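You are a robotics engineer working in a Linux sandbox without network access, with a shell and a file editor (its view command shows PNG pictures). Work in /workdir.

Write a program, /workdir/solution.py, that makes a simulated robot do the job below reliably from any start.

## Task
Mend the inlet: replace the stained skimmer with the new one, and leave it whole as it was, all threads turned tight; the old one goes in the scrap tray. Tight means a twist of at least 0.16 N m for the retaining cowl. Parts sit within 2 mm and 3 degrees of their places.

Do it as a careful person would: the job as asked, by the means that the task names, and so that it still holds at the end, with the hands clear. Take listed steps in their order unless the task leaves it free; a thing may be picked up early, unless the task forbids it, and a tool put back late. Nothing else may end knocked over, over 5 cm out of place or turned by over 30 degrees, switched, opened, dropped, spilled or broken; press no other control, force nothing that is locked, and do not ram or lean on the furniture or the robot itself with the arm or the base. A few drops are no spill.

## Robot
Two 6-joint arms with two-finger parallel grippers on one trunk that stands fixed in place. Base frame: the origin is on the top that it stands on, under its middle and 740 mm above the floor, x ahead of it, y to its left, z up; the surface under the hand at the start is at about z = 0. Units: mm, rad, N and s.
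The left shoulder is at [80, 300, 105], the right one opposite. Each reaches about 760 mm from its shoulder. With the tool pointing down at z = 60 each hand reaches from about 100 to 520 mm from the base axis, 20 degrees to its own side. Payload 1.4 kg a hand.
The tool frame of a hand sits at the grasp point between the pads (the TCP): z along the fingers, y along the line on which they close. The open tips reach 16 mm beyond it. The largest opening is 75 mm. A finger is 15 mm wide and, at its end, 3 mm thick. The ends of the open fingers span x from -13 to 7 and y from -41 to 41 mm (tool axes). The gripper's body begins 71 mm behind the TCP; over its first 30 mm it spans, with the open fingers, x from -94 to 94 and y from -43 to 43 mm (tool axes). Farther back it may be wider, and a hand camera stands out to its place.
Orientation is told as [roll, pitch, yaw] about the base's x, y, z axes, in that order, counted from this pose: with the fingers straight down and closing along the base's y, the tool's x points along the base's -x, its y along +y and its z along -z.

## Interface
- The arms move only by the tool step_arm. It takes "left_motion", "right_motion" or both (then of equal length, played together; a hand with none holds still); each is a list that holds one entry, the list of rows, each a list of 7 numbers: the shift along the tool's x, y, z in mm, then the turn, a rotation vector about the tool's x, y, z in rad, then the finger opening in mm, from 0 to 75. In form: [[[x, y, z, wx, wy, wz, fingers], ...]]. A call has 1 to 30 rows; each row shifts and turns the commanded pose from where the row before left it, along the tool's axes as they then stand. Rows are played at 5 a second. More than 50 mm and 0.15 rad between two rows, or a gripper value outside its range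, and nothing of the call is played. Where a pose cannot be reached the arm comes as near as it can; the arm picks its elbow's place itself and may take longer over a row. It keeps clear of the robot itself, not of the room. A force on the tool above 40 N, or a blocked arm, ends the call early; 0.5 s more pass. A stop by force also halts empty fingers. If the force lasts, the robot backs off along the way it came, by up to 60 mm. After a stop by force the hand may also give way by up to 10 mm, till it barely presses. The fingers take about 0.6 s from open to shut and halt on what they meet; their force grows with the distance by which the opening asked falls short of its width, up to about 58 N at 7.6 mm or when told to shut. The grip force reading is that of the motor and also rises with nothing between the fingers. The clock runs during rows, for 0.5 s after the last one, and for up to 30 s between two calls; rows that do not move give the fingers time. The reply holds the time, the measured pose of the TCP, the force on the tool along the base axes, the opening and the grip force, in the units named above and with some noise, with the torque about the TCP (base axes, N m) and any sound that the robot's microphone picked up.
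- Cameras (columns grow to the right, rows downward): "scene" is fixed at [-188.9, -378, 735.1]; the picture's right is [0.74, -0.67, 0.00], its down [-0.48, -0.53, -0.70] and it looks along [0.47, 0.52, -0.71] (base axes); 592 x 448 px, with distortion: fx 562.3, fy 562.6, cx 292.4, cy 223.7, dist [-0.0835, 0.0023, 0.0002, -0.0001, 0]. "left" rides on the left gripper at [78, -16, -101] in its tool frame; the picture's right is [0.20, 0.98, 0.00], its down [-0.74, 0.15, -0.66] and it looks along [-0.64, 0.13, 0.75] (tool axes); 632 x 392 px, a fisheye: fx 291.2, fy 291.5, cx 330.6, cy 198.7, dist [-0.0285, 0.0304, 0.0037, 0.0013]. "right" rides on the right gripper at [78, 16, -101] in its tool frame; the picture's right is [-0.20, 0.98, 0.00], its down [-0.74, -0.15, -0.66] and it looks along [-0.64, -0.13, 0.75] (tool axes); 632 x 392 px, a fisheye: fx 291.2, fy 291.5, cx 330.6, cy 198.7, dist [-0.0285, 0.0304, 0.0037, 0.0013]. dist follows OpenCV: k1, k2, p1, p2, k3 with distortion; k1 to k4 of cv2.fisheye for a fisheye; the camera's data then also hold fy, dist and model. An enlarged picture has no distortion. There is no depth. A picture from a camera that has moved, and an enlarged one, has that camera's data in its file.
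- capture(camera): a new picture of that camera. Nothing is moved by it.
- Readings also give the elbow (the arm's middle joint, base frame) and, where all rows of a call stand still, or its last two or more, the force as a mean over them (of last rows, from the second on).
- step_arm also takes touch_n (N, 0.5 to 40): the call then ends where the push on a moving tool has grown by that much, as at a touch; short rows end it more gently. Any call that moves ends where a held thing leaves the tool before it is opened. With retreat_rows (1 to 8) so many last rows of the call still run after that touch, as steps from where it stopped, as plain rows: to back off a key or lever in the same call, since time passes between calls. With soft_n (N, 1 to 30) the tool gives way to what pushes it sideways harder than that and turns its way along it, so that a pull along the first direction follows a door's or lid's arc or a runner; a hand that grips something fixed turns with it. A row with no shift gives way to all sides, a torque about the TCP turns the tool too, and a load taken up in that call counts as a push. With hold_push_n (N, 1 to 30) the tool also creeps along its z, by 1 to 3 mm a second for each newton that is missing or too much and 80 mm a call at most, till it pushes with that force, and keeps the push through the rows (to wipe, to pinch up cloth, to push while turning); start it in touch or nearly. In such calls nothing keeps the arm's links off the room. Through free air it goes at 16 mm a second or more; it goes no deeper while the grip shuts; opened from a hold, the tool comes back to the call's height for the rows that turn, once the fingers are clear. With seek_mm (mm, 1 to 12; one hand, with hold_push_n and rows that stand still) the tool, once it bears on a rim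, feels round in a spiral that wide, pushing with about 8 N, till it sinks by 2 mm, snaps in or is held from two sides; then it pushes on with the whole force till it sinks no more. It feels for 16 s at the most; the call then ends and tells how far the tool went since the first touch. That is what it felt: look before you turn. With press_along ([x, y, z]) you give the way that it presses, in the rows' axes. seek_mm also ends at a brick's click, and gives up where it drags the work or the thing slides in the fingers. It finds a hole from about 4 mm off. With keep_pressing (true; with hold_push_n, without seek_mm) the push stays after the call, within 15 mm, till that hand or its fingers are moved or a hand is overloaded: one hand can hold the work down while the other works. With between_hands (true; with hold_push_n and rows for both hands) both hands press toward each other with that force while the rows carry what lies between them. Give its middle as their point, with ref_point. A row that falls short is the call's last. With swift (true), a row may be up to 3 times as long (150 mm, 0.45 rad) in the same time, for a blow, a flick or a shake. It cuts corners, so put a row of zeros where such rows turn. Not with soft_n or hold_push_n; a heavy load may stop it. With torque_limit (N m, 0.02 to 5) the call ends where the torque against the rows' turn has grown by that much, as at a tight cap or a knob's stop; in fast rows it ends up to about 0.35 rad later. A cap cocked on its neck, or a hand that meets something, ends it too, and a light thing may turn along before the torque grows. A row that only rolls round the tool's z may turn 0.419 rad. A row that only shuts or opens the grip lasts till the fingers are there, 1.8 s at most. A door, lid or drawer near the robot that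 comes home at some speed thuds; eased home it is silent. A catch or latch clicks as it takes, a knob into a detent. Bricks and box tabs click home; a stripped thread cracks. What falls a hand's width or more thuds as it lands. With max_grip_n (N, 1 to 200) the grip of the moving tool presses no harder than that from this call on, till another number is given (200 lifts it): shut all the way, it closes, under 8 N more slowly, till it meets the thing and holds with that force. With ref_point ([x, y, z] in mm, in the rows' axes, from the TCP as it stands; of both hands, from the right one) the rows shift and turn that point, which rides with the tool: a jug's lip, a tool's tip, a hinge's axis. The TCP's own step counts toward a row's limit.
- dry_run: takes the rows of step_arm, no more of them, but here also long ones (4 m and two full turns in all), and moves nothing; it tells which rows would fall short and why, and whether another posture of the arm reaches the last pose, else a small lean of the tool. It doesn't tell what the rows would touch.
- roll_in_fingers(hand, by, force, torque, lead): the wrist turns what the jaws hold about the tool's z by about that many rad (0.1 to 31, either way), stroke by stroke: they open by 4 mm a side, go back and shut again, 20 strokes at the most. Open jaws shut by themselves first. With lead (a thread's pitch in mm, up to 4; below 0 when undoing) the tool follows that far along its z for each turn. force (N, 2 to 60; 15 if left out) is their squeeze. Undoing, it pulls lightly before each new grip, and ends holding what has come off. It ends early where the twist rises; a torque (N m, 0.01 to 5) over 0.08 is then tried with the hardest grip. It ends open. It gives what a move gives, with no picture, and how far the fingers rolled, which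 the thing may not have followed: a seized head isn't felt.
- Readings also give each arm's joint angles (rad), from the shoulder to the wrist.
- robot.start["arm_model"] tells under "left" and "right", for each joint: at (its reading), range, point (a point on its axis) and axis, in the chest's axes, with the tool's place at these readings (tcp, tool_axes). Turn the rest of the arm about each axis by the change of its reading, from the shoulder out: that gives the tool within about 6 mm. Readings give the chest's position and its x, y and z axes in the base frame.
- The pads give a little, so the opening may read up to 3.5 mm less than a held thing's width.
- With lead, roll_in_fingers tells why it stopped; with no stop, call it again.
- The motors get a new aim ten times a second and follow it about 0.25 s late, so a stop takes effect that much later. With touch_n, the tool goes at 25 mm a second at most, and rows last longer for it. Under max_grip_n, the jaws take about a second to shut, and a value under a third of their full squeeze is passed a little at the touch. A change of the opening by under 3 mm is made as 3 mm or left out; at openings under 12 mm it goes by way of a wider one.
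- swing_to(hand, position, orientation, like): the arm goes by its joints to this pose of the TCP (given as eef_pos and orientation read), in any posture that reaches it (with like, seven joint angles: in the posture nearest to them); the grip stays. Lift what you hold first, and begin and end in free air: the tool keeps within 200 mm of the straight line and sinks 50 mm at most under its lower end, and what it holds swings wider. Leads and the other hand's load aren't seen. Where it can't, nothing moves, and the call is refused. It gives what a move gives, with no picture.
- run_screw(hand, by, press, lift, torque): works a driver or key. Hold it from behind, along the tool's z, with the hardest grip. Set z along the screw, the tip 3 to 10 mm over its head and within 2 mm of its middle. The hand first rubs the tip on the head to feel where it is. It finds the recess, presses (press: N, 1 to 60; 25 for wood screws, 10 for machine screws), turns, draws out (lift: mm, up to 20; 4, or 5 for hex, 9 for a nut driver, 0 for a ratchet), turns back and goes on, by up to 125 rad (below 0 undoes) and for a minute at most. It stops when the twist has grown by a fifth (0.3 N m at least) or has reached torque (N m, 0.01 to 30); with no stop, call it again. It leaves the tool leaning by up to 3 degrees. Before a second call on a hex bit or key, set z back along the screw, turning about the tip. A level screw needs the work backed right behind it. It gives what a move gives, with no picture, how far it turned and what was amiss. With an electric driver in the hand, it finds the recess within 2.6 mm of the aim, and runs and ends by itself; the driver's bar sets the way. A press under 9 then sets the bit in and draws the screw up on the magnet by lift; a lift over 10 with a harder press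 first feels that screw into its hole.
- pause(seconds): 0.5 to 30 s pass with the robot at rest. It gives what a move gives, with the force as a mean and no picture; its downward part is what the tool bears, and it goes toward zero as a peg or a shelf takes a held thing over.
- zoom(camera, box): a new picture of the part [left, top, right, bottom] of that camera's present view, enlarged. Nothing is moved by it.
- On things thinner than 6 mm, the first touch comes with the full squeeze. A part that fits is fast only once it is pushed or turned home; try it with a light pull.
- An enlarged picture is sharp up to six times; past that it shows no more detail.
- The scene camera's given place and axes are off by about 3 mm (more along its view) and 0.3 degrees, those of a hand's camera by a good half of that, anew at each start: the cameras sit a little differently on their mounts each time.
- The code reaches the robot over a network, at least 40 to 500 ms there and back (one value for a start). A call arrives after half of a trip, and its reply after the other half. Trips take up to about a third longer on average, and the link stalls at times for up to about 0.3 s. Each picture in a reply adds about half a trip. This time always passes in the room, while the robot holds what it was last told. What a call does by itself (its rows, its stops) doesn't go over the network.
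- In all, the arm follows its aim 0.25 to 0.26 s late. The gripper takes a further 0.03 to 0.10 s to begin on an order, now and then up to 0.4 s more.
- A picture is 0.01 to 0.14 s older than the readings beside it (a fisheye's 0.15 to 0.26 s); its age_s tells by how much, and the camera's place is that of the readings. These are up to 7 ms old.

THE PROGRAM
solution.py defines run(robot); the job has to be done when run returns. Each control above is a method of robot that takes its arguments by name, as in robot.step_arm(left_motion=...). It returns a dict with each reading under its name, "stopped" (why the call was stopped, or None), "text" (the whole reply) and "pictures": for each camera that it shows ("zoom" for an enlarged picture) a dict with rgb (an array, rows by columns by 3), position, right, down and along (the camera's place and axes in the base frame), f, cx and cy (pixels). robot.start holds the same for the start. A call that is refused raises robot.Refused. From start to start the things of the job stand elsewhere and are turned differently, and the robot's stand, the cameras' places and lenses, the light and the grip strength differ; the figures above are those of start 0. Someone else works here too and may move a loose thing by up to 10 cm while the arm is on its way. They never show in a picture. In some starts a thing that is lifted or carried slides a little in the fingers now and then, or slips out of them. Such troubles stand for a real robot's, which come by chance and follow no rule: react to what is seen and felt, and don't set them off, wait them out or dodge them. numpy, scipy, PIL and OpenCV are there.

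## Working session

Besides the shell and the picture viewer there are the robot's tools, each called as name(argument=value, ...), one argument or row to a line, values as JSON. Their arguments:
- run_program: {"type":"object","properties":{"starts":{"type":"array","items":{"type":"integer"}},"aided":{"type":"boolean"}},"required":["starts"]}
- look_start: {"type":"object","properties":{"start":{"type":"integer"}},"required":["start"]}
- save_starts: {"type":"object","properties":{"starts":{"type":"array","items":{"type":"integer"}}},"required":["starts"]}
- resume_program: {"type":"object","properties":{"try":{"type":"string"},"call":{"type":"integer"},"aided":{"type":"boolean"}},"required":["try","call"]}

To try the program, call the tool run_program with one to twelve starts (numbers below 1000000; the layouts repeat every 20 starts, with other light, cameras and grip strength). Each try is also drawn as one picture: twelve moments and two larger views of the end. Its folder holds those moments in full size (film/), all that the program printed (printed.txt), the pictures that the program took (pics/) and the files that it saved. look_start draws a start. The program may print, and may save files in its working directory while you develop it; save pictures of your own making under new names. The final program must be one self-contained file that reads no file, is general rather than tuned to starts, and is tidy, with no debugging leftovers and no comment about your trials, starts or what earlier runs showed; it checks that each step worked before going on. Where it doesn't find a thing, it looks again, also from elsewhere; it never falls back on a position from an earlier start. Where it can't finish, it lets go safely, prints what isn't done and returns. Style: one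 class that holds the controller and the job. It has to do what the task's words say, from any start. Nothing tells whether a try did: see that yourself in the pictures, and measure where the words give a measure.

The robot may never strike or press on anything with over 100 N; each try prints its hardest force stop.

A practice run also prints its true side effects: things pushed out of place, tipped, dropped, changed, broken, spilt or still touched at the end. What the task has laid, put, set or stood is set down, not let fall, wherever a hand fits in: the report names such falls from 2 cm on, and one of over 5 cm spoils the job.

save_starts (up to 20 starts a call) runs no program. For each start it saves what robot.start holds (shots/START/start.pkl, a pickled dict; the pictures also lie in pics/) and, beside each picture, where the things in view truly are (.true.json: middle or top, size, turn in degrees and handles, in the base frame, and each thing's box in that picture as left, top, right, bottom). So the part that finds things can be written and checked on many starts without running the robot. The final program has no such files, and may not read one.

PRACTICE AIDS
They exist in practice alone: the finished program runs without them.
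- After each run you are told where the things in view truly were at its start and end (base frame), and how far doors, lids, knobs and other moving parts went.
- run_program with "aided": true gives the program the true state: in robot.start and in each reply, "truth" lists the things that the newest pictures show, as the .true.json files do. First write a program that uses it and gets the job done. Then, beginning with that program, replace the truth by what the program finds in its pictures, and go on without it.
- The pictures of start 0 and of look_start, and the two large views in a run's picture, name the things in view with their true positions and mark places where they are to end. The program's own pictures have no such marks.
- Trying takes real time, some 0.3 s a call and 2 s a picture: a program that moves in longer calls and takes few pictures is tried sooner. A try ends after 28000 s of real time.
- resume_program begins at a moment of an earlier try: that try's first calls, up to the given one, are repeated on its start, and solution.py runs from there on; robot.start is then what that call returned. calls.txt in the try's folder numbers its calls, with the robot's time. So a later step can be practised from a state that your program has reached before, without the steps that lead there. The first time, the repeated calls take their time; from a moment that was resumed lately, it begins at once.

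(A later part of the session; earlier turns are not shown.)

```bash
cd /workdir/dev; sed -n 1,420p core4.py
```

```text
"""Replaces the stained skimmer of an ion inlet.

The hand on the side of the spares unscrews the cowl and sets it and the parts above the skimmer aside,
the other hand takes the stained skimmer to the scrap tray, and the first builds the inlet up again.
Things are found by laying models of their edges on the pictures. Each arm learns its joint errors from
views of the inlet block. Lengths are in mm, and a part's pose is that of the middle of its foot.
"""
from contextlib import suppress

import cv2
import numpy as np
from scipy.ndimage import map_coordinates
from scipy.optimize import least_squares
from scipy.spatial.transform import Rotation

UP = np.array([0.0, 0.0, 1.0])
DOWN = np.diag([-1.0, 1.0, -1.0])
SIDE = {"left": 1, "right": -1}
JOINTS = [0, 1, 3, 4, 5, 6]
WRIST = 3
# Likely size of an arm's errors: joint offsets, sag per N m, shift and turn of the camera, shift of the shoulder.
ARM_SPREAD = np.r_[np.radians([1.5, 1.5, 1.5, 2.5, 2.5, 2.5, 0.15, 0.3, 0.6]), [0.3] * 3, np.radians([0.25] * 3), 6, 6]
# Where the left hand views the block from to learn them, as offset and yaw; the right hand mirrors this.
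STATIONS = [(-30, 140, 125, -1.35), (-115, 30, 100, -0.25), (-100, -50, 110, 0.4), (0, 0, 135, 0.75), (0, 0, 130, -2.3)]

# A finger in tool axes, y counted from its pad: the outline that the camera sees, and points that enclose it.
FINGER_OUTLINE = np.array([[6.1, 7.1, -10.7], [6.1, 2.6, 14.8], [5.4, 1.1, 16.0],
                           [4.2, 0.2, 16.0], [-5.8, -0.2, 14.8], [-31.0, 0.6, -13.9]])
FINGER = np.array([[x, y, 16 - 87 * share] for share in (0, 0.06, 0.12, 0.2, 0.3, 0.45, 0.6, 0.8, 1)
                   for x in (7, -6.5 - 79 * share) for y in (0, 3 + 29 * share ** 1.5)])
GRIPPER_BODY = np.array([[x, y, -71] for x in np.linspace(-94, 100, 9) for y in (-43, 0, 43)], float)
TIPS = 16.0

BLOCK, SPARES, SCRAP = "inlet block", "spares tray", "scrap tray"
COWL, UPPER, OLD, NEW = "retaining cowl", "stack of rings and cones", "stained skimmer", "new skimmer"
BLOCK_TOP, TRAY_FLOOR, TRAY_RIM = 32.0, 4.0, 16.0
THREAD_PITCH, THREAD_LENGTH = 1.5, 4.5
TURNING_GRIP = 30.0
LIGHT, BLUE, RED = range(3)
NEAR, ALL, FAR = 1, 0, -1
# Round edges: radius, height, the side that shows, the picture layer, and the sign of its step inward (0: either).
SKIMMER_RINGS = [(19, 0, NEAR, LIGHT, 0), (18.8, 8.7, ALL, LIGHT, 0), (15.1, 9, NEAR, LIGHT, 0), (15.1, 11.6, NEAR, LIGHT, 0),
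                 (13.85, 12.8, ALL, LIGHT, 0), (10.05, 12.9, ALL, LIGHT, 0), (0.8, 21.9, ALL, LIGHT, -1)]
UPPER_RINGS = [(19, 0.1, NEAR, LIGHT, 0), (18.9, 9, NEAR, BLUE, -1), (19, 17.9, NEAR, BLUE, 1), (18.9, 27.1, NEAR, BLUE, 1),
               (19, 26.9, NEAR, LIGHT, -1), (19, 34.9, NEAR, LIGHT, 1), (19, 35.5, FAR, LIGHT, 0), (15.1, 38.25, NEAR, LIGHT, 1),
               (13.85, 39.55, NEAR, LIGHT, -1), (2.4, 55.5, ALL, BLUE, -1)]
COWL_RINGS = [(27, 0, NEAR, BLUE, 1), (26.75, 55.6, NEAR, LIGHT, 0), (26.1, 56.4, FAR, BLUE, 1),
              (25.2, 57, NEAR, LIGHT, 0), (15.7, 57, ALL, LIGHT, 0)]
# Tiers are (radius, top) of cylinders that enclose a part; seat is the height of its foot on the block,
# grasp the height of the TCP over its foot, and opening that of the fingers that go round it.
PARTS = {
    COWL: dict(rings=COWL_RINGS, tiers=[(27, 57)], seat=36.0, grasp=22.0, opening=70.0),
    UPPER: dict(rings=UPPER_RINGS, tiers=[(19, 40), (10, 56)], seat=53.0, grasp=17.5, opening=54.0),
    OLD: dict(rings=SKIMMER_RINGS, tiers=[(19, 13), (8, 22)], seat=44.0, grasp=18.0, opening=54.0),
    NEW: dict(rings=SKIMMER_RINGS, tiers=[(19, 13), (8, 22)], seat=44.0, grasp=17.5, opening=48.0),
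}
BOSS_TIERS = [(27, 36), (22, 44), (15, 48)]


# ---- poses

def frame(place=(0, 0, 0), turn=(0, 0, 0)):
    pose = np.eye(4)
    pose[:3, :3] = cv2.Rodrigues(np.array(turn, float))[0]
    pose[:3, 3] = place
    return pose


def upright(place, yaw):
    pose = frame(place, UP * yaw)
    pose[:3, :3] = pose[:3, :3] @ DOWN
    return pose


def inverse(pose):
    back = np.eye(4)
    back[:3, :3] = pose[:3, :3].T
    back[:3, 3] = -pose[:3, :3].T @ pose[:3, 3]
    return back


def carry(pose, points):
    return np.asarray(points, float) @ pose[:3, :3].T + pose[:3, 3]


def gap(start, end):
    """Shift and turn, in the common frame, that lead from one pose to another."""
    return np.r_[end[:3, 3] - start[:3, 3], Rotation.from_matrix(end[:3, :3] @ start[:3, :3].T).as_rotvec()]


def moved(pose, shift, turn=(0, 0, 0)):
    out = frame(pose[:3, 3] + shift, turn)
    out[:3, :3] = out[:3, :3] @ pose[:3, :3]
    return out


def heading(pose):
    return np.arctan2(-pose[0, 1], pose[1, 1])


def tilt(pose):
    return np.arccos(min(1.0, abs(pose[2, 2])))


def lean(pose):
    """The least turn that takes the upright to a pose's z axis."""
    return unit(np.cross(UP, pose[:3, 2])) * tilt(pose)


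def wrap(angle, period=2 * np.pi):
    return (angle + period / 2) % period - period / 2


def unit(vectors):
    return vectors / np.maximum(np.linalg.norm(vectors, axis=-1, keepdims=True), 1e-9)


def steps(reach, step):
    count = int(round(reach / step))
    return np.arange(-count, count + 1) * step


def grid(*axes):
    return np.stack(np.meshgrid(*axes), -1).reshape(-1, len(axes))


# ---- edge models: rows of point, tangent, picture layer, sign of the step to the tangent's left, weight

def ring(radius, height, count, centre=(0, 0), mark=(LIGHT, 1, 1)):
    a = np.linspace(0, 2 * np.pi, count, endpoint=False)
    return np.c_[centre[0] + radius * np.cos(a), centre[1] + radius * np.sin(a), np.full(count, float(height)),
                 -np.sin(a), np.cos(a), np.zeros(count), np.tile(mark, (count, 1))]


def line(start, end, count, margin, mark):
    start, end = np.array(start, float), np.array(end, float)
    share = np.linspace(margin, 1 - margin, count)[:, None]
    return np.c_[start + share * (end - start), np.tile([*unit(end - start), *mark], (count, 1))]


def rectangle(half, height, count, mark):
    corners = np.c_[np.array([[1, 1], [-1, 1], [-1, -1], [1, -1]]) * half, [height] * 4]
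    return np.vstack([line(a, b, count, 0.08, mark) for a, b in zip(corners, np.roll(corners, -1, 0))])


def edges_of(name, eye):
    """The edges of a thing that show from the point eye, both in the thing's own frame."""
    if name == BLOCK:
        holes = [ring(3.8, BLOCK_TOP, 14, centre, (LIGHT, -1, 1)) for centre in grid([-40, 40], [-40, 40])]
        return np.vstack(holes + [rectangle([50, 50], BLOCK_TOP - 1.3, 18, (LIGHT, 1, 0.15))])
    if name in (SPARES, SCRAP):
        mark = (LIGHT if name == SPARES else RED, 1, 0.3)
        foot, floor, rim = (rectangle([65 - inset, 55 - inset], height, 16, mark) for inset, height in ((1, 1), (4, 5), (0.5, 15.5)))
        near = np.cross(foot[:, 3:6], eye - foot[:, :3])[:, 2:] < 0
        return np.where(near, foot, rim) if name == SCRAP else np.vstack([rim, np.where(near, foot, floor)[::2]])
    pieces = []
    for radius, height, side, layer, sign in PARTS[name]["rings"]:
        curve = ring(radius, height, int(np.clip(2.5 * radius, 24, 48)), mark=(layer, sign, 1))
        facing = (unit(curve[:, :2]) * unit(eye[:2] - curve[:, :2])).sum(1)
        pieces.append(curve[side * facing >= 0.2 * abs(side)])
    return np.vstack(pieces)


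def behind_cylinder(eye, points, foot, radius, height):
    levels = foot[2] + np.linspace(0, height, 12)[:, None]
    share = (levels - points[:, 2]) / (eye[2] - points[:, 2])
    crossing = points[:, :2] + share[..., None] * (eye[:2] - points[:, :2])
    return ((share > 0) & (np.linalg.norm(crossing - foot[:2], axis=-1) < radius)).any(0)


# ---- pictures

def camera_pose(picture):
    pose = frame(picture["position"])
    pose[:3, :3] = Rotation.from_matrix(np.array([picture[k] for k in ("right", "down", "along")]).T).as_matrix()
    return pose


def project(picture, points):
    """Pixels of points given in the camera's frame."""
    x, y, z = np.moveaxis(points, -1, 0)
    k = picture.get("dist")
    if picture.get("model") == "fisheye":
        off = np.hypot(x, y) + 1e-9
        angle = np.arctan2(off, z)
        square = angle * angle
        scale = angle * (1 + square * (k[0] + square * (k[1] + square * (k[2] + square * k[3])))) / off
    else:
        scale = 1 / np.maximum(z, 1.0)
        if k is not None:
            square = np.minimum((x * x + y * y) * scale * scale, 1.5)
            scale = scale * (1 + square * (k[0] + square * k[1]))
    return np.stack([picture["cx"] + picture["f"] * x * scale, picture["cy"] + picture.get("fy", picture["f"]) * y * scale], -1)


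def as_view(picture, eye):
    """A picture with its camera's pose, its layers and a mask of the pixels that may be used."""
    red, green, blue = np.log(np.moveaxis(picture["rgb"], -1, 0).astype(np.float32) + 15)
    rows, columns = np.indices(blue.shape)[:, 3:-3, 3:-3]
    lit = np.hypot(columns - picture["cx"], rows - picture["cy"]) < (1.1 * picture["f"] if picture.get("model") == "fisheye" else np.inf)
    return dict(picture, eye=eye, layers=np.stack([blue, blue - red, red - green]), free=np.pad(lit.astype(np.uint8), 3))


def blurred(view, blur):
    return np.stack([cv2.GaussianBlur(layer, (0, 0), blur) for layer in view["layers"]])


def pixel_index(view, pixels):
    height, width = view["free"].shape
    pixels = np.clip(np.rint(pixels), 0, [width - 1, height - 1]).astype(int)
    return pixels[..., 1] * width + pixels[..., 0]


def outline(view, pose, curve):
    """Pixels of a curve and the normals that point to its left as the camera sees it."""
    pose = inverse(view["eye"]) @ pose
    pixels = project(view, carry(pose, curve[:, :3]))
    along = unit(project(view, carry(pose, curve[:, :3] + 0.2 * curve[:, 3:6])) - pixels)
    return pixels, np.c_[along[:, 1], -along[:, 0]]


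def pixels_per_mm(view, pose):
    return view["f"] / np.linalg.norm(pose[:3, 3] + 20 * UP - view["eye"][:3, 3])


def sweep(view, model, poses, shifts, grain):
    """For each pose the shift that lays the model best on edges, as (score, pose), the best first."""
    blur = max(0.8, 0.6 * grain * pixels_per_mm(view, poses[len(poses) // 2]))
    free = cv2.erode(view["free"], np.ones((2 * int(1.5 * blur) + 1,) * 2, np.uint8))
    down, right = (slope.reshape(-1) for slope in np.gradient(blurred(view, blur), axis=(1, 2)) * (free * blur / 0.07))
    back, rated = inverse(view["eye"]), []
    for pose in poses:
        curve = model(pose)
        normals = outline(view, pose, curve)[1]
        points = carry(back @ pose, curve[:, :3])[None] + (shifts @ back[:3, :3].T)[:, None]
        index = pixel_index(view, project(view, points)) + curve[:, 6].astype(int) * free.size
        slope = right[index] * normals[:, 0] + down[index] * normals[:, 1]
        score = np.tanh(np.where(curve[:, 7] == 0, np.abs(slope), slope * curve[:, 7])).mean(1)
        rated.append((score.max(), moved(pose, shifts[score.argmax()])))
    return sorted(rated, key=lambda item: -item[0])


def find_edges(layers, curve, pixels, normals, reach):
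    """For each point of a curve the steepest fitting edge along its normal, and whether there is one."""
    offsets = steps(reach, 0.5)
    at = pixels[:, None] + offsets[:, None] * normals[:, None]
    profile = map_coordinates(layers, [curve[:, 6:7] + 0 * offsets, at[..., 1], at[..., 0]], order=1, mode="nearest")
    slope = 2 * np.gradient(profile, axis=1)
    slope = np.where(curve[:, 7:8] == 0, np.abs(slope), slope * curve[:, 7:8])
    best, peak = slope.argmax(1), slope.max(1)
    weight = np.clip(slope - 0.5 * peak[:, None], 0, None) * (np.abs(offsets - offsets[best, None]) < 2.1)
    offset = (weight * offsets).sum(1) / (weight.sum(1) + 1e-9)
    return pixels + offset[:, None] * normals, (peak > 0.03) & (best > 0) & (best < len(offsets) - 1)


def fit_edges(view, curve, pose, spread, reaches):
    """Fits a curve's pose to edges. Gives the pose, which of the points in view lie on edges, and the covariance."""
    curve = curve[view["free"].ravel()[pixel_index(view, outline(view, pose, curve)[0])] > 0]
    if len(curve) < 20:
        return pose, np.zeros(1), None
    layers, back, x = blurred(view, 0.9), inverse(view["eye"]), np.zeros(6)

    def posed(v):
        return pose @ frame(v[:3] * spread[:3], v[3:] * spread[3:])

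    def misses(v):
        return ((project(view, carry(back @ posed(v), curve[:, :3])) - edges) * normals).sum(1)

    for number, reach in enumerate(reaches, 1):
        pixels, normals = outline(view, posed(x), curve)
        edges, good = find_edges(layers, curve, pixels, normals, max(reach, 3.0))
        weight = good * (curve[:, 8] if number == len(reaches) else 1.0) / max(0.6, reach / 5)
        fit = least_squares(lambda v: np.r_[misses(v) * weight, v], x, loss="soft_l1", max_nfev=20)
        x = fit.x
    on_edge = good & (np.abs(misses(x)) * np.sqrt(curve[:, 8]) < 1.5)
    return posed(x), on_edge, np.linalg.pinv(fit.jac.T @ fit.jac) * np.outer(spread, spread)


def spot(view, model, guess, reach, grain, spread, swing=0.0, axis=UP):
    """Fits a model that lies within reach of a guess, and may be turned by swing about one of its axes."""
    size = np.linalg.norm(model(guess)[:, :3], axis=1).mean()
    along = unit(guess[:3, 3] + 20 * UP - view["eye"][:3, 3])
    across = unit(np.cross(along, view["eye"][:3, 1]))
    axes = np.array([across, np.cross(along, across), along])

    def best_near(pose, span, step, turn, depths):
        poses = [pose @ frame(turn=np.multiply(axis, angle)) for angle in steps(turn, 1.5 * step / size)]
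        return sweep(view, model, poses, grid(steps(span, step), steps(span, step), depths) @ axes, step)[0]

    rough = [guess] + [best_near(guess, reach, grain, swing, [share * spread[2]])[1] for share in (-2, 0, 2)]
    fine = [best_near(pose, 1.4 * grain, max(0.33, grain / 3), min(swing, 1.5 * grain / size), steps(1.5, 0.5) * spread[2]) for pose in rough]
    pose = max(fine, key=lambda item: item[0])[1]
    reaches = np.array([1.2, 0.6, 0.3, 0.0]) * grain * pixels_per_mm(view, pose)
    return fit_edges(view, model(pose), pose, np.array(spread, float), reaches)


class InletJob:
    def __init__(self, robot):
        self.robot = robot
        self.state = dict(robot.start)
        self.lens = dict(robot.start["pictures"])
        self.chest = np.array(robot.start["chest position"], float)
        self.arm = {hand: {key: np.array(robot.start["arm_model"][hand][key], float)
                           for key in ("at", "range", "point", "axis", "tcp", "tool_axes")} for hand in SIDE}
        self.mount = {hand: inverse(self.reading(hand)) @ camera_pose(self.lens[hand]) for hand in SIDE}
        self.errors = {hand: np.zeros(len(ARM_SPREAD)) for hand in SIDE}
        self.opening = {hand: 75.0 for hand in SIDE}
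        self.touch = {hand: 12.0 for hand in SIDE}
        self.wrist_reserve = 0.04
        self.poses = {}
        self.built = {name: PARTS[name]["seat"] for name in (OLD, UPPER, COWL)}
        self.held = {}
        self.hand_at = {}
        self.unscrewed = 0.0

    # ---- the arms as they truly stand

    def reading(self, hand):
        pose = frame(self.state[hand + "_eef_pos"])
        pose[:3, :3] = Rotation.from_euler("xyz", self.state[hand + "_orientation"]).as_matrix() @ DOWN
        return pose

    def chain(self, hand, angles):
        """The tool's pose at these joint angles, with each joint's axis and a point on it."""
        arm, pose, axes, points = self.arm[hand], frame(self.chest), [], []
        for joint, angle in zip(JOINTS, angles):
            axis, point = unit(arm["axis"][joint]), arm["point"][joint]
            axes.append(pose[:3, :3] @ axis)
            points.append(carry(pose, point))
            link = frame(turn=axis * (angle - arm["at"][joint]))
            link[:3, 3] = point - link[:3, :3] @ point
            pose = pose @ link
        tool = frame(arm["tcp"])
        tool[:3, :3] = unit(arm["tool_axes"]).T
        return pose @ tool, np.array(axes), np.array(points)

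    def true_pose(self, hand, angles, errors):
        tool, axes, points = self.chain(hand, angles)
        masses = np.array([1.2, 1.0, 0.7, 0.9])
        centres = np.array([(points[1] + points[2]) / 2, (points[2] + points[3]) / 2, points[4], points[5] + 60 * tool[:3, 2]])
        angles = angles + errors[:6]
        for joint in (1, 2, 3):
            moment = masses[joint - 1:] @ (centres[joint - 1:] - points[joint])
            angles[joint] += errors[5 + joint] * np.cross(moment, -9.81e-3 * UP) @ axes[joint]
        return moved(self.chain(hand, angles)[0], [*errors[15:], 0])

    def solve(self, hand, goal, angles=None, as_read=False):
        """Joint angles for a pose and their least room to a limit. At the wrist's limit the tool leans instead."""
        arm = self.arm[hand]
        low, high = arm["range"][JOINTS].T
        highest = np.inf if as_read else high[WRIST] - self.wrist_reserve
        if angles is None:
            angles = np.r_[self.bearing(hand, goal[:3, 3]) * arm["axis"][0, 2], arm["at"][JOINTS[1:5]], 0.0]
        for _ in range(40):
            tool, axes, points = self.chain(hand, angles)
            miss = gap(tool if as_read else self.true_pose(hand, angles, self.errors[hand]), goal) * np.repeat([1, 200], 3)
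            slope = np.vstack([np.cross(axes, tool[:3, 3] - points).T, 200 * axes.T])
            step = np.linalg.solve(slope.T @ slope + np.eye(6), slope.T @ miss)
            if angles[WRIST] + step[WRIST] > highest:
                miss -= slope[:, WRIST] * (highest - angles[WRIST])
                slope[:3, WRIST] = 0
                step = np.linalg.solve(slope.T @ slope + np.eye(6), slope.T @ miss)
                step[WRIST] = highest - angles[WRIST]
            angles = angles + step / max(1.0, np.abs(step).max() / 0.35)
            if np.abs(step).max() < 2e-4:
                return angles, np.delete(np.minimum(angles - low, high - angles), WRIST).min()
        return angles, -1.0

    def bearing(self, hand, place):
        way = place - self.chest - self.arm[hand]["point"][0]
        return np.arctan2(way[1], way[0])

    def angles(self, hand):
        rounded = np.array(self.state[hand + "_joint angles"], float)[JOINTS]
        return self.solve(hand, self.reading(hand), rounded, as_read=True)[0]

    def tool(self, hand):
        return self.true_pose(hand, self.angles(hand), self.errors[hand])

    def camera(self, hand, errors):
        return self.mount[hand] @ frame(errors[9:12], errors[12:15])

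    def yaw(self, hand, pose):
        """A pose's yaw, counted so that it has no jump within the hand's range."""
        middle = -0.85 * SIDE[hand]
        return middle + wrap(heading(pose) - middle)

    # ---- what is where

    def where(self, name):
        if name in self.built:
            return self.poses[BLOCK] @ frame(UP * self.built[name])
        if name in self.held:
            hand, grip = self.held[name]
            return self.tool(hand) @ grip
        return self.poses[name]

    def load(self, hand):
        return next((name for name, (holder, _) in self.held.items() if holder == hand), None)

    def over_inlet(self, place):
        return np.linalg.norm(place[:2] - self.poses[BLOCK][:2, 3]) < 10

    def resting_place(self, name, place):
        """Where a part's foot comes to rest if it goes down from a place."""
        if self.over_inlet(place):
            return self.poses[BLOCK][:3, 3] + UP * (PARTS[name]["seat"] + THREAD_LENGTH * (name == COWL))
        return np.array([*place[:2], self.ground(place)])

    def beneath(self, place):
        """The name of the block or tray that lies under a place, if any."""
        for name, half in ((BLOCK, (50, 50)), (SPARES, (62, 52)), (SCRAP, (62, 52))):
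            if name in self.poses and (np.abs(carry(inverse(self.poses[name]), [*place[:2], 0])[:2]) < half).all():
                return name
        return None

    def ground(self, place):
        return {BLOCK: BLOCK_TOP, SPARES: TRAY_FLOOR, SCRAP: TRAY_FLOOR, None: 0.0}[self.beneath(place)]

    def obstacles(self, but=None, inside=None):
```

```bash
cd /workdir/dev; sed -n 420,830p core4.py
```

```text
    def obstacles(self, but=None, inside=None):
        """Upright prisms, each a pose, the half sides of a rectangle, a radius round that, and the height of the top.

        A tray counts as solid, but for the one that the fingers are to work inside: there all beyond its walls does.
        """
        block = self.poses[BLOCK]
        prisms = [(block, (50, 50), 0, BLOCK_TOP)] + [(block, (0, 0), radius, top) for radius, top in BOSS_TIERS]
        for name in (*self.built, *self.poses):
            if name in PARTS and name != but and name not in self.held:
                pose = self.where(name)
                prisms += [(pose, (0, 0), radius, pose[2, 3] + top) for radius, top in PARTS[name]["tiers"]]
            elif name in (SPARES, SCRAP):
                walls = ((82, 0, (20, 92)), (-82, 0, (20, 92)), (0, 72, (102, 20)), (0, -72, (102, 20)))
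                prisms += [(self.poses[name] @ frame([x, y, 0]), half, 0, TRAY_RIM)
                           for x, y, half in (walls if name == inside else [(0, 0, (65, 55))])]
        return prisms

    def hull(self, hand, opening, laden=True):
        """Points on the outside of the gripper and of what it holds, in tool axes."""
        finger = FINGER + [0, opening / 2, 0]
        points = [finger, finger * [1, -1, 1], GRIPPER_BODY]
        for name, (holder, grip) in self.held.items():
            if holder == hand and laden:
                points += [carry(grip, ring(share * PARTS[name]["tiers"][0][0], 0, 16)[:, :3]) for share in (0.4, 1)]
        return np.vstack(points)

    @staticmethod
    def distances(points, prisms):
        """How far each point is beside each prism, and how far above its top."""
        beside, above = [], []
        for pose, half, radius, top in prisms:
            out = np.abs(carry(inverse(pose), points)[:, :2]) - half
            beside.append(np.linalg.norm(np.maximum(out, 0), axis=1) + np.minimum(out.max(1), 0) - radius)
            above.append(points[:, 2] - top)
        return np.array(beside), np.array(above)

    def clearance(self, points, but=None, inside=None):
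        trunk = [(frame(), (0, 0), 52, 70), (frame(), (0, 0), 35, 1000)]
        return np.maximum(*self.distances(points, self.obstacles(but, inside) + trunk)).min()

    def choose_yaw(self, hand, places, name=None, wish=None, square_to=None, slant=(0, 0, 0)):
        """The yaw with the most room for the hand, open round a part, at these places, and its merit in mm of clearance."""
        wish = self.yaw(hand, self.tool(hand)) if wish is None else wish
        hull, rated = self.hull(hand, PARTS[name]["opening"] if name else 75.0, laden=name not in self.held), []
        yaws = self.bearing(hand, places[0]) + steps(1.75, 0.175)
        if square_to is not None:
            yaws = np.unique(np.round((yaws - square_to) / (np.pi / 6))) * np.pi / 6 + square_to
        for yaw in yaws:
            poses = [moved(upright(place, yaw), 0, slant) for place in places]
            merit = min(14.0, *(self.clearance(carry(pose, hull), name, self.beneath(pose[:3, 3])) for pose in poses))
            for pose in poses:
                angles, room = self.solve(hand, pose)
                askew = tilt(inverse(pose) @ self.true_pose(hand, angles, self.errors[hand]))
                merit -= 100 * max(0.0, 0.15 - room) + 60 * askew + 20 * abs(pose[2, 1])
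            rated.append((merit - abs(yaw - wish), yaw, merit))
        return max(rated)[1:]

    # ---- moving

    def call(self, name, **arguments):
        reply = getattr(self.robot, name)(**arguments)
        self.state.update(reply)
        return reply

    def play(self, hand, rows, **options):
        """Plays rows and tells whether all were played."""
        for first in range(0, len(rows), 30):
            reply = self.call("step_arm", **{hand + "_motion": [rows[first:first + 30]]}, **options)
            self.mind_load(hand)
            if "out of reach" in reply["text"]:
                self.wrist_reserve = min(0.16, self.wrist_reserve + 0.03)
            if reply["stopped"] or "out of reach" in reply["text"]:
                return False
        return True

    def mind_load(self, hand):
        """Notices when the grip on a part has gone slack or the part has left the fingers."""
        name = self.load(hand)
        if name is None:
            return
        slack = self.state[hand + "_grip_force"] < 5
        if slack:
            self.call("step_arm", **{hand + "_motion": [self.still(hand, 10)]})
        if self.state[hand + "_width"] < 2 * PARTS[name]["tiers"][0][0] - 12:
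            if name not in self.built:
                self.poses[name] = frame(self.resting_place(name, self.where(name)[:3, 3]))
            del self.held[name]
            raise RuntimeError(f"the {name} slipped out of the fingers")
        if slack:
            raise RuntimeError(f"the grip on the {name} went slack")

    def still(self, hand, count):
        return [[0.0] * 6 + [self.opening[hand]]] * count

    def rows_through(self, hand, poses):
        rows, angles, last = [], self.angles(hand), self.reading(hand)
        for goal in poses:
            angles, room = self.solve(hand, goal, angles)
            if room < 0:
                raise RuntimeError(f"the {hand} hand cannot reach {np.round(goal[:3, 3])}")
            pose = self.chain(hand, angles)[0]
            step = gap(np.eye(4), inverse(last) @ pose)
            count = int(max(np.linalg.norm(step[:3]) / 48, np.linalg.norm(step[3:]) / 0.148)) + 1
            rows += [[*map(float, step / count), self.opening[hand]]] * count
            last = pose
        return rows

    def between(self, hand, start, goal, pace):
        """Poses on the straight way to a goal, at most pace apart."""
        swing = self.yaw(hand, goal) - self.yaw(hand, start)
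        way = gap(start, moved(goal, 0, -UP * swing))
        count = int(max(np.linalg.norm(way[:3]) / pace, np.hypot(swing, np.linalg.norm(way[3:])) / 0.13)) + 1
        return [moved(moved(start, way[:3] * share, way[3:] * share), 0, UP * swing * share)
                for share in np.arange(1, count + 1) / count]

    def rows_to(self, hand, goal, pace):
        return self.rows_through(hand, self.between(hand, self.tool(hand), goal, pace))

    def advance(self, hand, goal, pace):
        """Goes straight toward a pose. Slow moves, which are those near things, stop at a touch."""
        guard = {"touch_n": self.touch[hand]} if pace < 9 else {}
        for _ in range(3):
            if self.play(hand, self.rows_to(hand, goal, pace) + self.still(hand, 1), **guard):
                return
            if self.state["stopped"]:
                break
        raise RuntimeError(f"the {hand} hand does not get to {np.round(goal[:3, 3])}")

    def move(self, hand, goal, pace=20.0, within=None):
        """Goes straight to a pose, and then corrects for the joints' friction till it is within so many mm."""
        before = np.array(self.state[hand + "_force"])
        self.advance(hand, goal, pace)
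        goal = self.true_pose(hand, self.solve(hand, goal, self.angles(hand))[0], self.errors[hand])
        for _ in range(5 if within else 0):
            miss = gap(self.tool(hand), goal)
            if np.linalg.norm(miss[:3]) < within and np.linalg.norm(miss[3:]) < 0.012 * within + 0.004:
                break
            if (before - self.state[hand + "_force"]) @ unit(miss[:3]) > self.touch[hand]:
                raise RuntimeError(f"something is in the way of the {hand} hand")
            self.advance(hand, moved(self.tool(hand), 0.8 * miss[:3], 0.8 * miss[3:]), pace)

    def safe_height(self, hand, pose, margin):
        points = carry(pose, self.hull(hand, max(self.opening[hand], self.state[hand + "_width"])))
        beside, above = self.distances(points, self.obstacles())
        return pose[2, 3] + margin - min(points[:, 2].min(), above[beside < margin].min(initial=np.inf))

    def travel(self, hand, goal, within=None):
        """Goes up, over what is in the way and down to a pose. A held part is kept low."""
        margin, pace, floor = (7.0, 10.0, 0.0) if self.load(hand) else (10.0, 20.0, 90.0)
        for _ in range(3):
            start = self.tool(hand)
            poses = [start] + self.between(hand, start, goal, pace)
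            heights = np.array([max(floor, self.safe_height(hand, pose, margin)) for pose in poses])
            heights[[0, -1]] = np.maximum(heights[[0, -1]], [start[2, 3], goal[2, 3]])
            heights = np.minimum(np.maximum.accumulate(heights), np.maximum.accumulate(heights[::-1])[::-1])
            order = np.arange(len(poses))
            heights = (heights - 0.8 * pace * np.abs(order - order[:, None])).max(1)
            poses = [moved(pose, UP * (height - pose[2, 3])) for pose, height in zip(poses, heights)]
            if heights[0] > start[2, 3] + 2:
                self.move(hand, poses[0], 0.6 * pace, 2.0)
            if self.play(hand, self.rows_through(hand, poses[1:]) + self.still(hand, 1)):
                break
        else:
            raise RuntimeError(f"the {hand} hand does not get to {np.round(goal[:3, 3])}")
        if within or heights[-1] > goal[2, 3] + 1:
            self.move(hand, goal, 0.6 * pace, within)

    def grip(self, hand, opening, force=200.0):
        self.opening[hand] = float(opening)
        self.play(hand, self.still(hand, 6 if opening == 0 else 4), max_grip_n=float(force))

    def rest(self, hand):
        goal = upright([self.poses[BLOCK][0, 3] - 30, 300 * SIDE[hand], 130], 0.0)
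        if np.linalg.norm(gap(self.tool(hand), goal)[:3]) > 15:
            self.travel(hand, goal)

    # ---- seeing

    def view(self, hand, points=None):
        """A picture of a hand's camera, enlarged round the points if any are given. The gripper is masked."""
        camera = self.camera(hand, self.errors[hand])
        eye = self.tool(hand) @ camera
        if points is None:
            picture = self.call("capture", camera=hand)["pictures"][hand]
        else:
            pixels = project(self.lens[hand], carry(inverse(eye), points))
            size = np.array(self.lens[hand]["rgb"].shape[1::-1])
            low = np.clip(pixels.min(0), 0, size - 60)
            high = np.clip(pixels.max(0), low + 60, size)
            picture = self.call("zoom", camera=hand, box=[float(edge) for edge in (*low, *high)])["pictures"]["zoom"]
        view = as_view(picture, eye)
        finger = np.vstack([FINGER, FINGER + [0, 1, 1.7]]) + [0, self.state[hand + "_width"] / 2, 0]
        for piece in (finger, finger * [1, -1, 1], grid([7], steps(64, 16), [-64, -101])):
            pixels = project(view, carry(inverse(camera), piece))
            cv2.fillConvexPoly(view["free"], cv2.convexHull(np.clip(pixels, -3000, 3000).astype(np.int32)), 0)
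        return view

    def model(self, view, name):
        """A function that gives the edges of a thing that show in a view if it has a certain pose."""
        carried = [(self.where(part)[:3, 3], part) for part in self.held if part != name and part not in self.built]

        def edges(pose):
            eye = carry(inverse(pose), view["eye"][:3, 3])
            curve = edges_of(name, eye)
            hiding = [(carry(inverse(pose), foot), part) for foot, part in carried]
            if name == BLOCK:
                hiding += [(UP * height, part) for part, height in self.built.items()]
            for foot, part in hiding:
                for radius, top in PARTS[part]["tiers"]:
                    curve = curve[~behind_cylinder(eye, curve[:, :3], foot, radius + 2, top + 2)]
            return curve if len(curve) else edges_of(name, eye)
        return edges

    @staticmethod
    def stained(view, pose):
        """Tells a brown skimmer from a bright one."""
        points = np.vstack([ring(17, 9, 24), ring(12, 13, 24)])[:, :3]
        index = pixel_index(view, project(view, carry(inverse(view["eye"]) @ pose, points)))
        return np.median(view["layers"][BLUE].ravel()[index]) < -0.33

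    def fit(self, view, name, guess, reach, spread, swing=0.0, axis=UP):
        """A thing's pose in a view and its covariance, or None if it is not near the guess."""
        pose, on_edge, covariance = spot(view, self.model(view, name), guess, reach, 0.6 if name in PARTS else 2.5, spread, swing, axis)
        if name in (OLD, NEW) and self.stained(view, pose) != (name == OLD):
            return None, None
        share, count = (0.45, 30) if name in PARTS else (0.6, 20) if name == BLOCK else (0.65, 45) if name == SPARES else (0.75, 30)
        return (pose, covariance) if on_edge.mean() > share and on_edge.sum() >= count else (None, None)

    def scan(self, view, name, centre, reach):
        """Likely poses of a thing anywhere within reach of a place, the best first."""
        grain, period = {BLOCK: (3.5, np.pi / 2), SPARES: (6.0, np.pi), SCRAP: (6.0, np.pi)}.get(name, (1.6, 0.01))
        tile = 15 * grain
        places = grid(steps(reach, tile), steps(reach, tile), [0]) + [*centre[:2], 0]
        poses = [frame(place + UP * (self.ground(place) if name in PARTS else 0), UP * yaw)
                 for place in places for yaw in np.arange(0, period, grain / 28)]
        shifts = grid(steps(7 * grain, grain), steps(7 * grain, grain), [0])
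        found = []
        for score, pose in sweep(view, self.model(view, name), poses, shifts, grain):
            taken = [other for other in found if abs(wrap(heading(pose) - heading(other), period)) < 0.35]
            taken += [self.poses[BLOCK]] if name in (SPARES, SCRAP) else []
            if score > 0.2 and all(np.linalg.norm(pose[:2, 3] - other[:2, 3]) > 15 * grain for other in taken):
                found.append(pose)
        return found[:4]

    @staticmethod
    def surroundings(name, pose, reach):
        """Points round a thing that a picture of it should take in."""
        radius, top = (PARTS[name]["tiers"][0][0], PARTS[name]["tiers"][-1][1]) if name in PARTS else \
            (68, BLOCK_TOP) if name == BLOCK else (82, TRAY_RIM)
        return carry(pose, np.vstack([ring(radius + reach, height, 12)[:, :3] for height in (0, top)]))

    def observe(self, hand, name, guess=None, reach=8.0, leaning=False):
        """Looks closely at where a thing should stand, or lean on something, and notes its pose if it is there."""
        name = BLOCK if name in self.built else name
        guess = self.where(name) if guess is None else guess
        view = self.view(hand, self.surroundings(name, guess, reach))
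        if name not in PARTS:
            pose, _ = self.fit(view, name, guess, reach, [3, 3, 2.5, 0.002, 0.002, 0.05], swing=0.15)
        elif leaning:
            pose = self.fit_leaning(view, name, guess, reach)
        else:
            pose, _ = self.fit(view, name, guess, reach, [2, 2, 2, *[0.01 + tilt(guess) / 8] * 2, 1e-4])
        if pose is None or abs(pose[2, 3] - guess[2, 3]) > (20 if leaning else 9):
            return False
        self.poses[name] = moved(frame(pose[:3, 3], UP * heading(pose)), 0, lean(pose) * (tilt(pose) > 0.06))
        return True

    def fit_leaning(self, view, name, guess, reach):
        """The pose of a part whose middle is within reach of that of a guess, however it is tilted by up to 35 degrees."""
        middle = frame(UP * PARTS[name]["tiers"][0][1] * 0.75)
        turns = [turn for turn in grid(steps(0.6, 0.1), steps(0.6, 0.1), [0]) if np.linalg.norm(turn) < 0.62]
        poses = [frame(guess[:3, 3] + 5 * UP) @ middle @ frame(turn=turn) @ inverse(middle) for turn in turns]
        shifts = grid(steps(reach, 0.8), steps(reach, 0.8), [0]) @ view["eye"][:3, :3].T
        for _, pose in sweep(view, self.model(view, name), poses, shifts, 0.8)[:4]:
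            pose, _ = self.fit(view, name, pose, 2.0, [2, 2, 4, 0.08, 0.08, 1e-4])
            if pose is not None:
                return pose
        return None

    def search_here(self, hand, name, centre, reach):
        guesses = self.scan(self.view(hand), name, centre, reach)
        if name not in PARTS:
            return any(self.observe(hand, name, guess, 12.0) for guess in guesses)
        if np.linalg.norm(centre[:2] - self.poses[BLOCK][:2, 3]) < 40:
            guesses.insert(0, frame(self.resting_place(name, self.poses[BLOCK][:3, 3])))
        return any(self.observe(hand, name, guess, 8.0, leaning) for leaning in (False, True) for guess in guesses)

    def find(self, hand, name, near=None, reach=130.0):
        """Makes sure of where a thing is: first where it was, then round there, then from other places."""
        name = BLOCK if name in self.built else name
        if name in self.poses and self.observe(hand, name, reach=12.0):
            return
        centre = (self.where(name) if near is None else near)[:3, 3]
        if self.tool(hand)[2, 3] > 85 and np.linalg.norm((self.tool(hand)[:3, 3] - centre)[:2]) < 80 and self.search_here(hand, name, centre, reach):
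            return
        for x, y in ((0, 0), (-50, 70), (-50, -70), (-110, 0), (20, 50), (20, -50)):
            place = np.array([np.clip(centre[0] + x, 165, self.poses[BLOCK][0, 3] + 20), centre[1] + y, 100 if self.load(hand) else 135])
            yaw, merit = self.choose_yaw(hand, [place], wish=0.0)
            if merit > -15:
                self.opening[hand] = 0.0 if self.load(hand) else 75.0
                self.travel(hand, upright(place, yaw))
                if self.search_here(hand, name, centre, reach):
                    return
        raise RuntimeError(f"the {name} is not to be seen standing anywhere")

    def measure_grip(self, name):
        """Measures how a part sits in the fingers now. Tells whether that is still as they took it."""
        hand, guess = self.held[name][0], self.where(name)
        view = self.view(hand, self.surroundings(name, guess, 8.0))
        for reach, swing in ((4.0, 0.06), (14.0, 0.45)):
            pose, _ = self.fit(view, name, guess, reach, [2, 2, 2, 0.01, 0.05, 1e-4], swing, axis=(0, 1, 0))
            if pose is not None:
                grip = inverse(self.tool(hand)) @ pose
                self.held[name] = (hand, grip)
                return np.abs(grip[:3, 3] - UP * PARTS[name]["grasp"]).max() < 4.5 and tilt(grip) < 0.09
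        return False

    def check_grip(self, name):
        if not self.measure_grip(name):
            raise RuntimeError(f"the {name} has slid in the fingers")
        return self.where(name)

    def on_block(self, hand, name, guess):
        """A part's pose relative to the block, or None if it is not near the guess."""
        self.find(hand, BLOCK)
        guess = self.poses[BLOCK] @ guess
        view = self.view(hand, self.surroundings(name, guess, 8.0))
        for reach, swing in ((5.0, 0.0), (10.0, 0.2)):
            pose, _ = self.fit(view, name, guess, reach, [2, 2, 2, 0.06, 0.06, 1e-4], swing, inverse(guess)[:3, :3] @ view["eye"][:3, 0])
            if pose is not None:
                return inverse(self.poses[BLOCK]) @ pose
        return None

    # ---- finding the inlet and learning the arms' errors

    def find_camera_mount(self, hand):
        """Corrects the camera's place on its hand by the outline of the fingers."""
        half = FINGER_OUTLINE + [0, self.state[hand + "_width"] / 2, 0]
        pieces = ((0, 1, 12, 0.1), (1, 2, 3, 0.2), (3, 4, 5, 0.2), (4, 5, 14, 0.1))
        finger = np.vstack([line(half[a], half[b], count, margin, (LIGHT, -1, 1)) for a, b, count, margin in pieces])
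        curve = np.vstack([finger, finger * [1, -1, 1, 1, -1, 1, 1, -1, 1]])
        view = as_view(self.lens[hand], self.mount[hand])
        view["layers"][LIGHT] = view["rgb"][..., 1] / 100.0
        shifts = grid(steps(5, 0.5), steps(5, 0.5), [0]) @ self.mount[hand][:3, :3].T
        pose = sweep(view, lambda _: curve, [np.eye(4)], shifts, 0.8)[0][1]
        pose, on_edge, _ = fit_edges(view, curve, pose, np.array([3.0] * 3 + [1e-5] * 3), (5, 3, 3))
        if on_edge.mean() > 0.6:
            self.mount[hand] = inverse(pose) @ self.mount[hand]

    def find_inlet(self):
        """Finds the block with its cowl in the scene picture. Both arms are then made to agree with this place."""
        for _ in range(3):
            picture = self.call("capture", camera="scene")["pictures"]["scene"]
            view = as_view(picture, camera_pose(picture))
            block, cowl = self.model(view, BLOCK), self.model(view, COWL)
            seat = frame(UP * self.built[COWL])

            def inlet(pose):
                return np.vstack([block(pose)[::2], cowl(pose @ seat)[::2] + np.r_[seat[:3, 3], np.zeros(6)]])

            poses = [frame([x, y, 0], UP * yaw) for x, y in grid(np.arange(150, 440, 45.0), steps(225, 45.0)) for yaw in steps(0.7, 0.175)]
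            score, pose = sweep(view, inlet, poses, grid(steps(21, 3.0), steps(21, 3.0), [0]), 3.0)[0]
            if score > 0.45:
                self.poses[BLOCK] = pose
                return
        raise RuntimeError("the inlet is not to be seen")

    def sight(self, hand, reach):
        """The block's pose before the camera and its covariance, however wrong the arm's readings are."""
        guess = self.poses[BLOCK]
        view = self.view(hand, self.surroundings(BLOCK, guess, reach))
        pose, covariance = self.fit(view, BLOCK, guess, reach, [10, 10, 7, 0.06, 0.06, 0.06], swing=0.15)
        return None if pose is None else (self.angles(hand), inverse(view["eye"]) @ pose, covariance)

    def learn(self, hand, sightings):
        """Fits the arm's errors and the block's heading to sightings. Gives the worst miss in standard deviations."""
        noise = np.diag([0.6] * 3 + [0.0025] * 3) ** 2
        weights = [np.linalg.cholesky(np.linalg.inv(noise + 4 * covariance)).T for _, _, covariance in sightings]

        def block(v):
            return frame([*self.poses[BLOCK][:2, 3], 0], UP * (heading(self.poses[BLOCK]) + v[-1]))

        def misses(v):
            errors = v[:-1] * ARM_SPREAD
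            seen = [self.true_pose(hand, angles, errors) @ self.camera(hand, errors) @ pose for angles, pose, _ in sightings]
            return np.concatenate([weight @ gap(np.eye(4), inverse(pose) @ block(v)) for weight, pose in zip(weights, seen)] + [v])

        fit = least_squares(misses, np.r_[self.errors[hand] / ARM_SPREAD, 0], max_nfev=8)
        self.errors[hand], self.poses[BLOCK] = fit.x[:-1] * ARM_SPREAD, block(fit.x)
        return np.abs(fit.fun[:6 * len(sightings)]).max()

    def calibrate(self, hand):
        for _ in range(3):
            sightings, worst = [], 0.0
            for x, y, z, yaw in STATIONS:
                place = self.poses[BLOCK][:3, 3] * [1, 1, 0] + [x, y * SIDE[hand], z]
                place[0] = max(place[0], 165.0)
                self.travel(hand, upright(place, yaw * SIDE[hand]))
                self.touch[hand] = float(np.clip(10 + 2 * np.linalg.norm(self.state[hand + "_force"]), self.touch[hand], 35))
                sighting = self.sight(hand, 12.0 if sightings else 35.0)
                if sighting is None:
                    for guess in self.scan(self.view(hand), BLOCK, self.poses[BLOCK][:3, 3], 150.0):
                        before, self.poses[BLOCK] = self.poses[BLOCK], guess
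                        sighting = self.sight(hand, 12.0)
                        if sighting:
                            sightings = []
                            break
                        self.poses[BLOCK] = before
                if sighting:
                    sightings.append(sighting)
                    worst = self.learn(hand, sightings)
```

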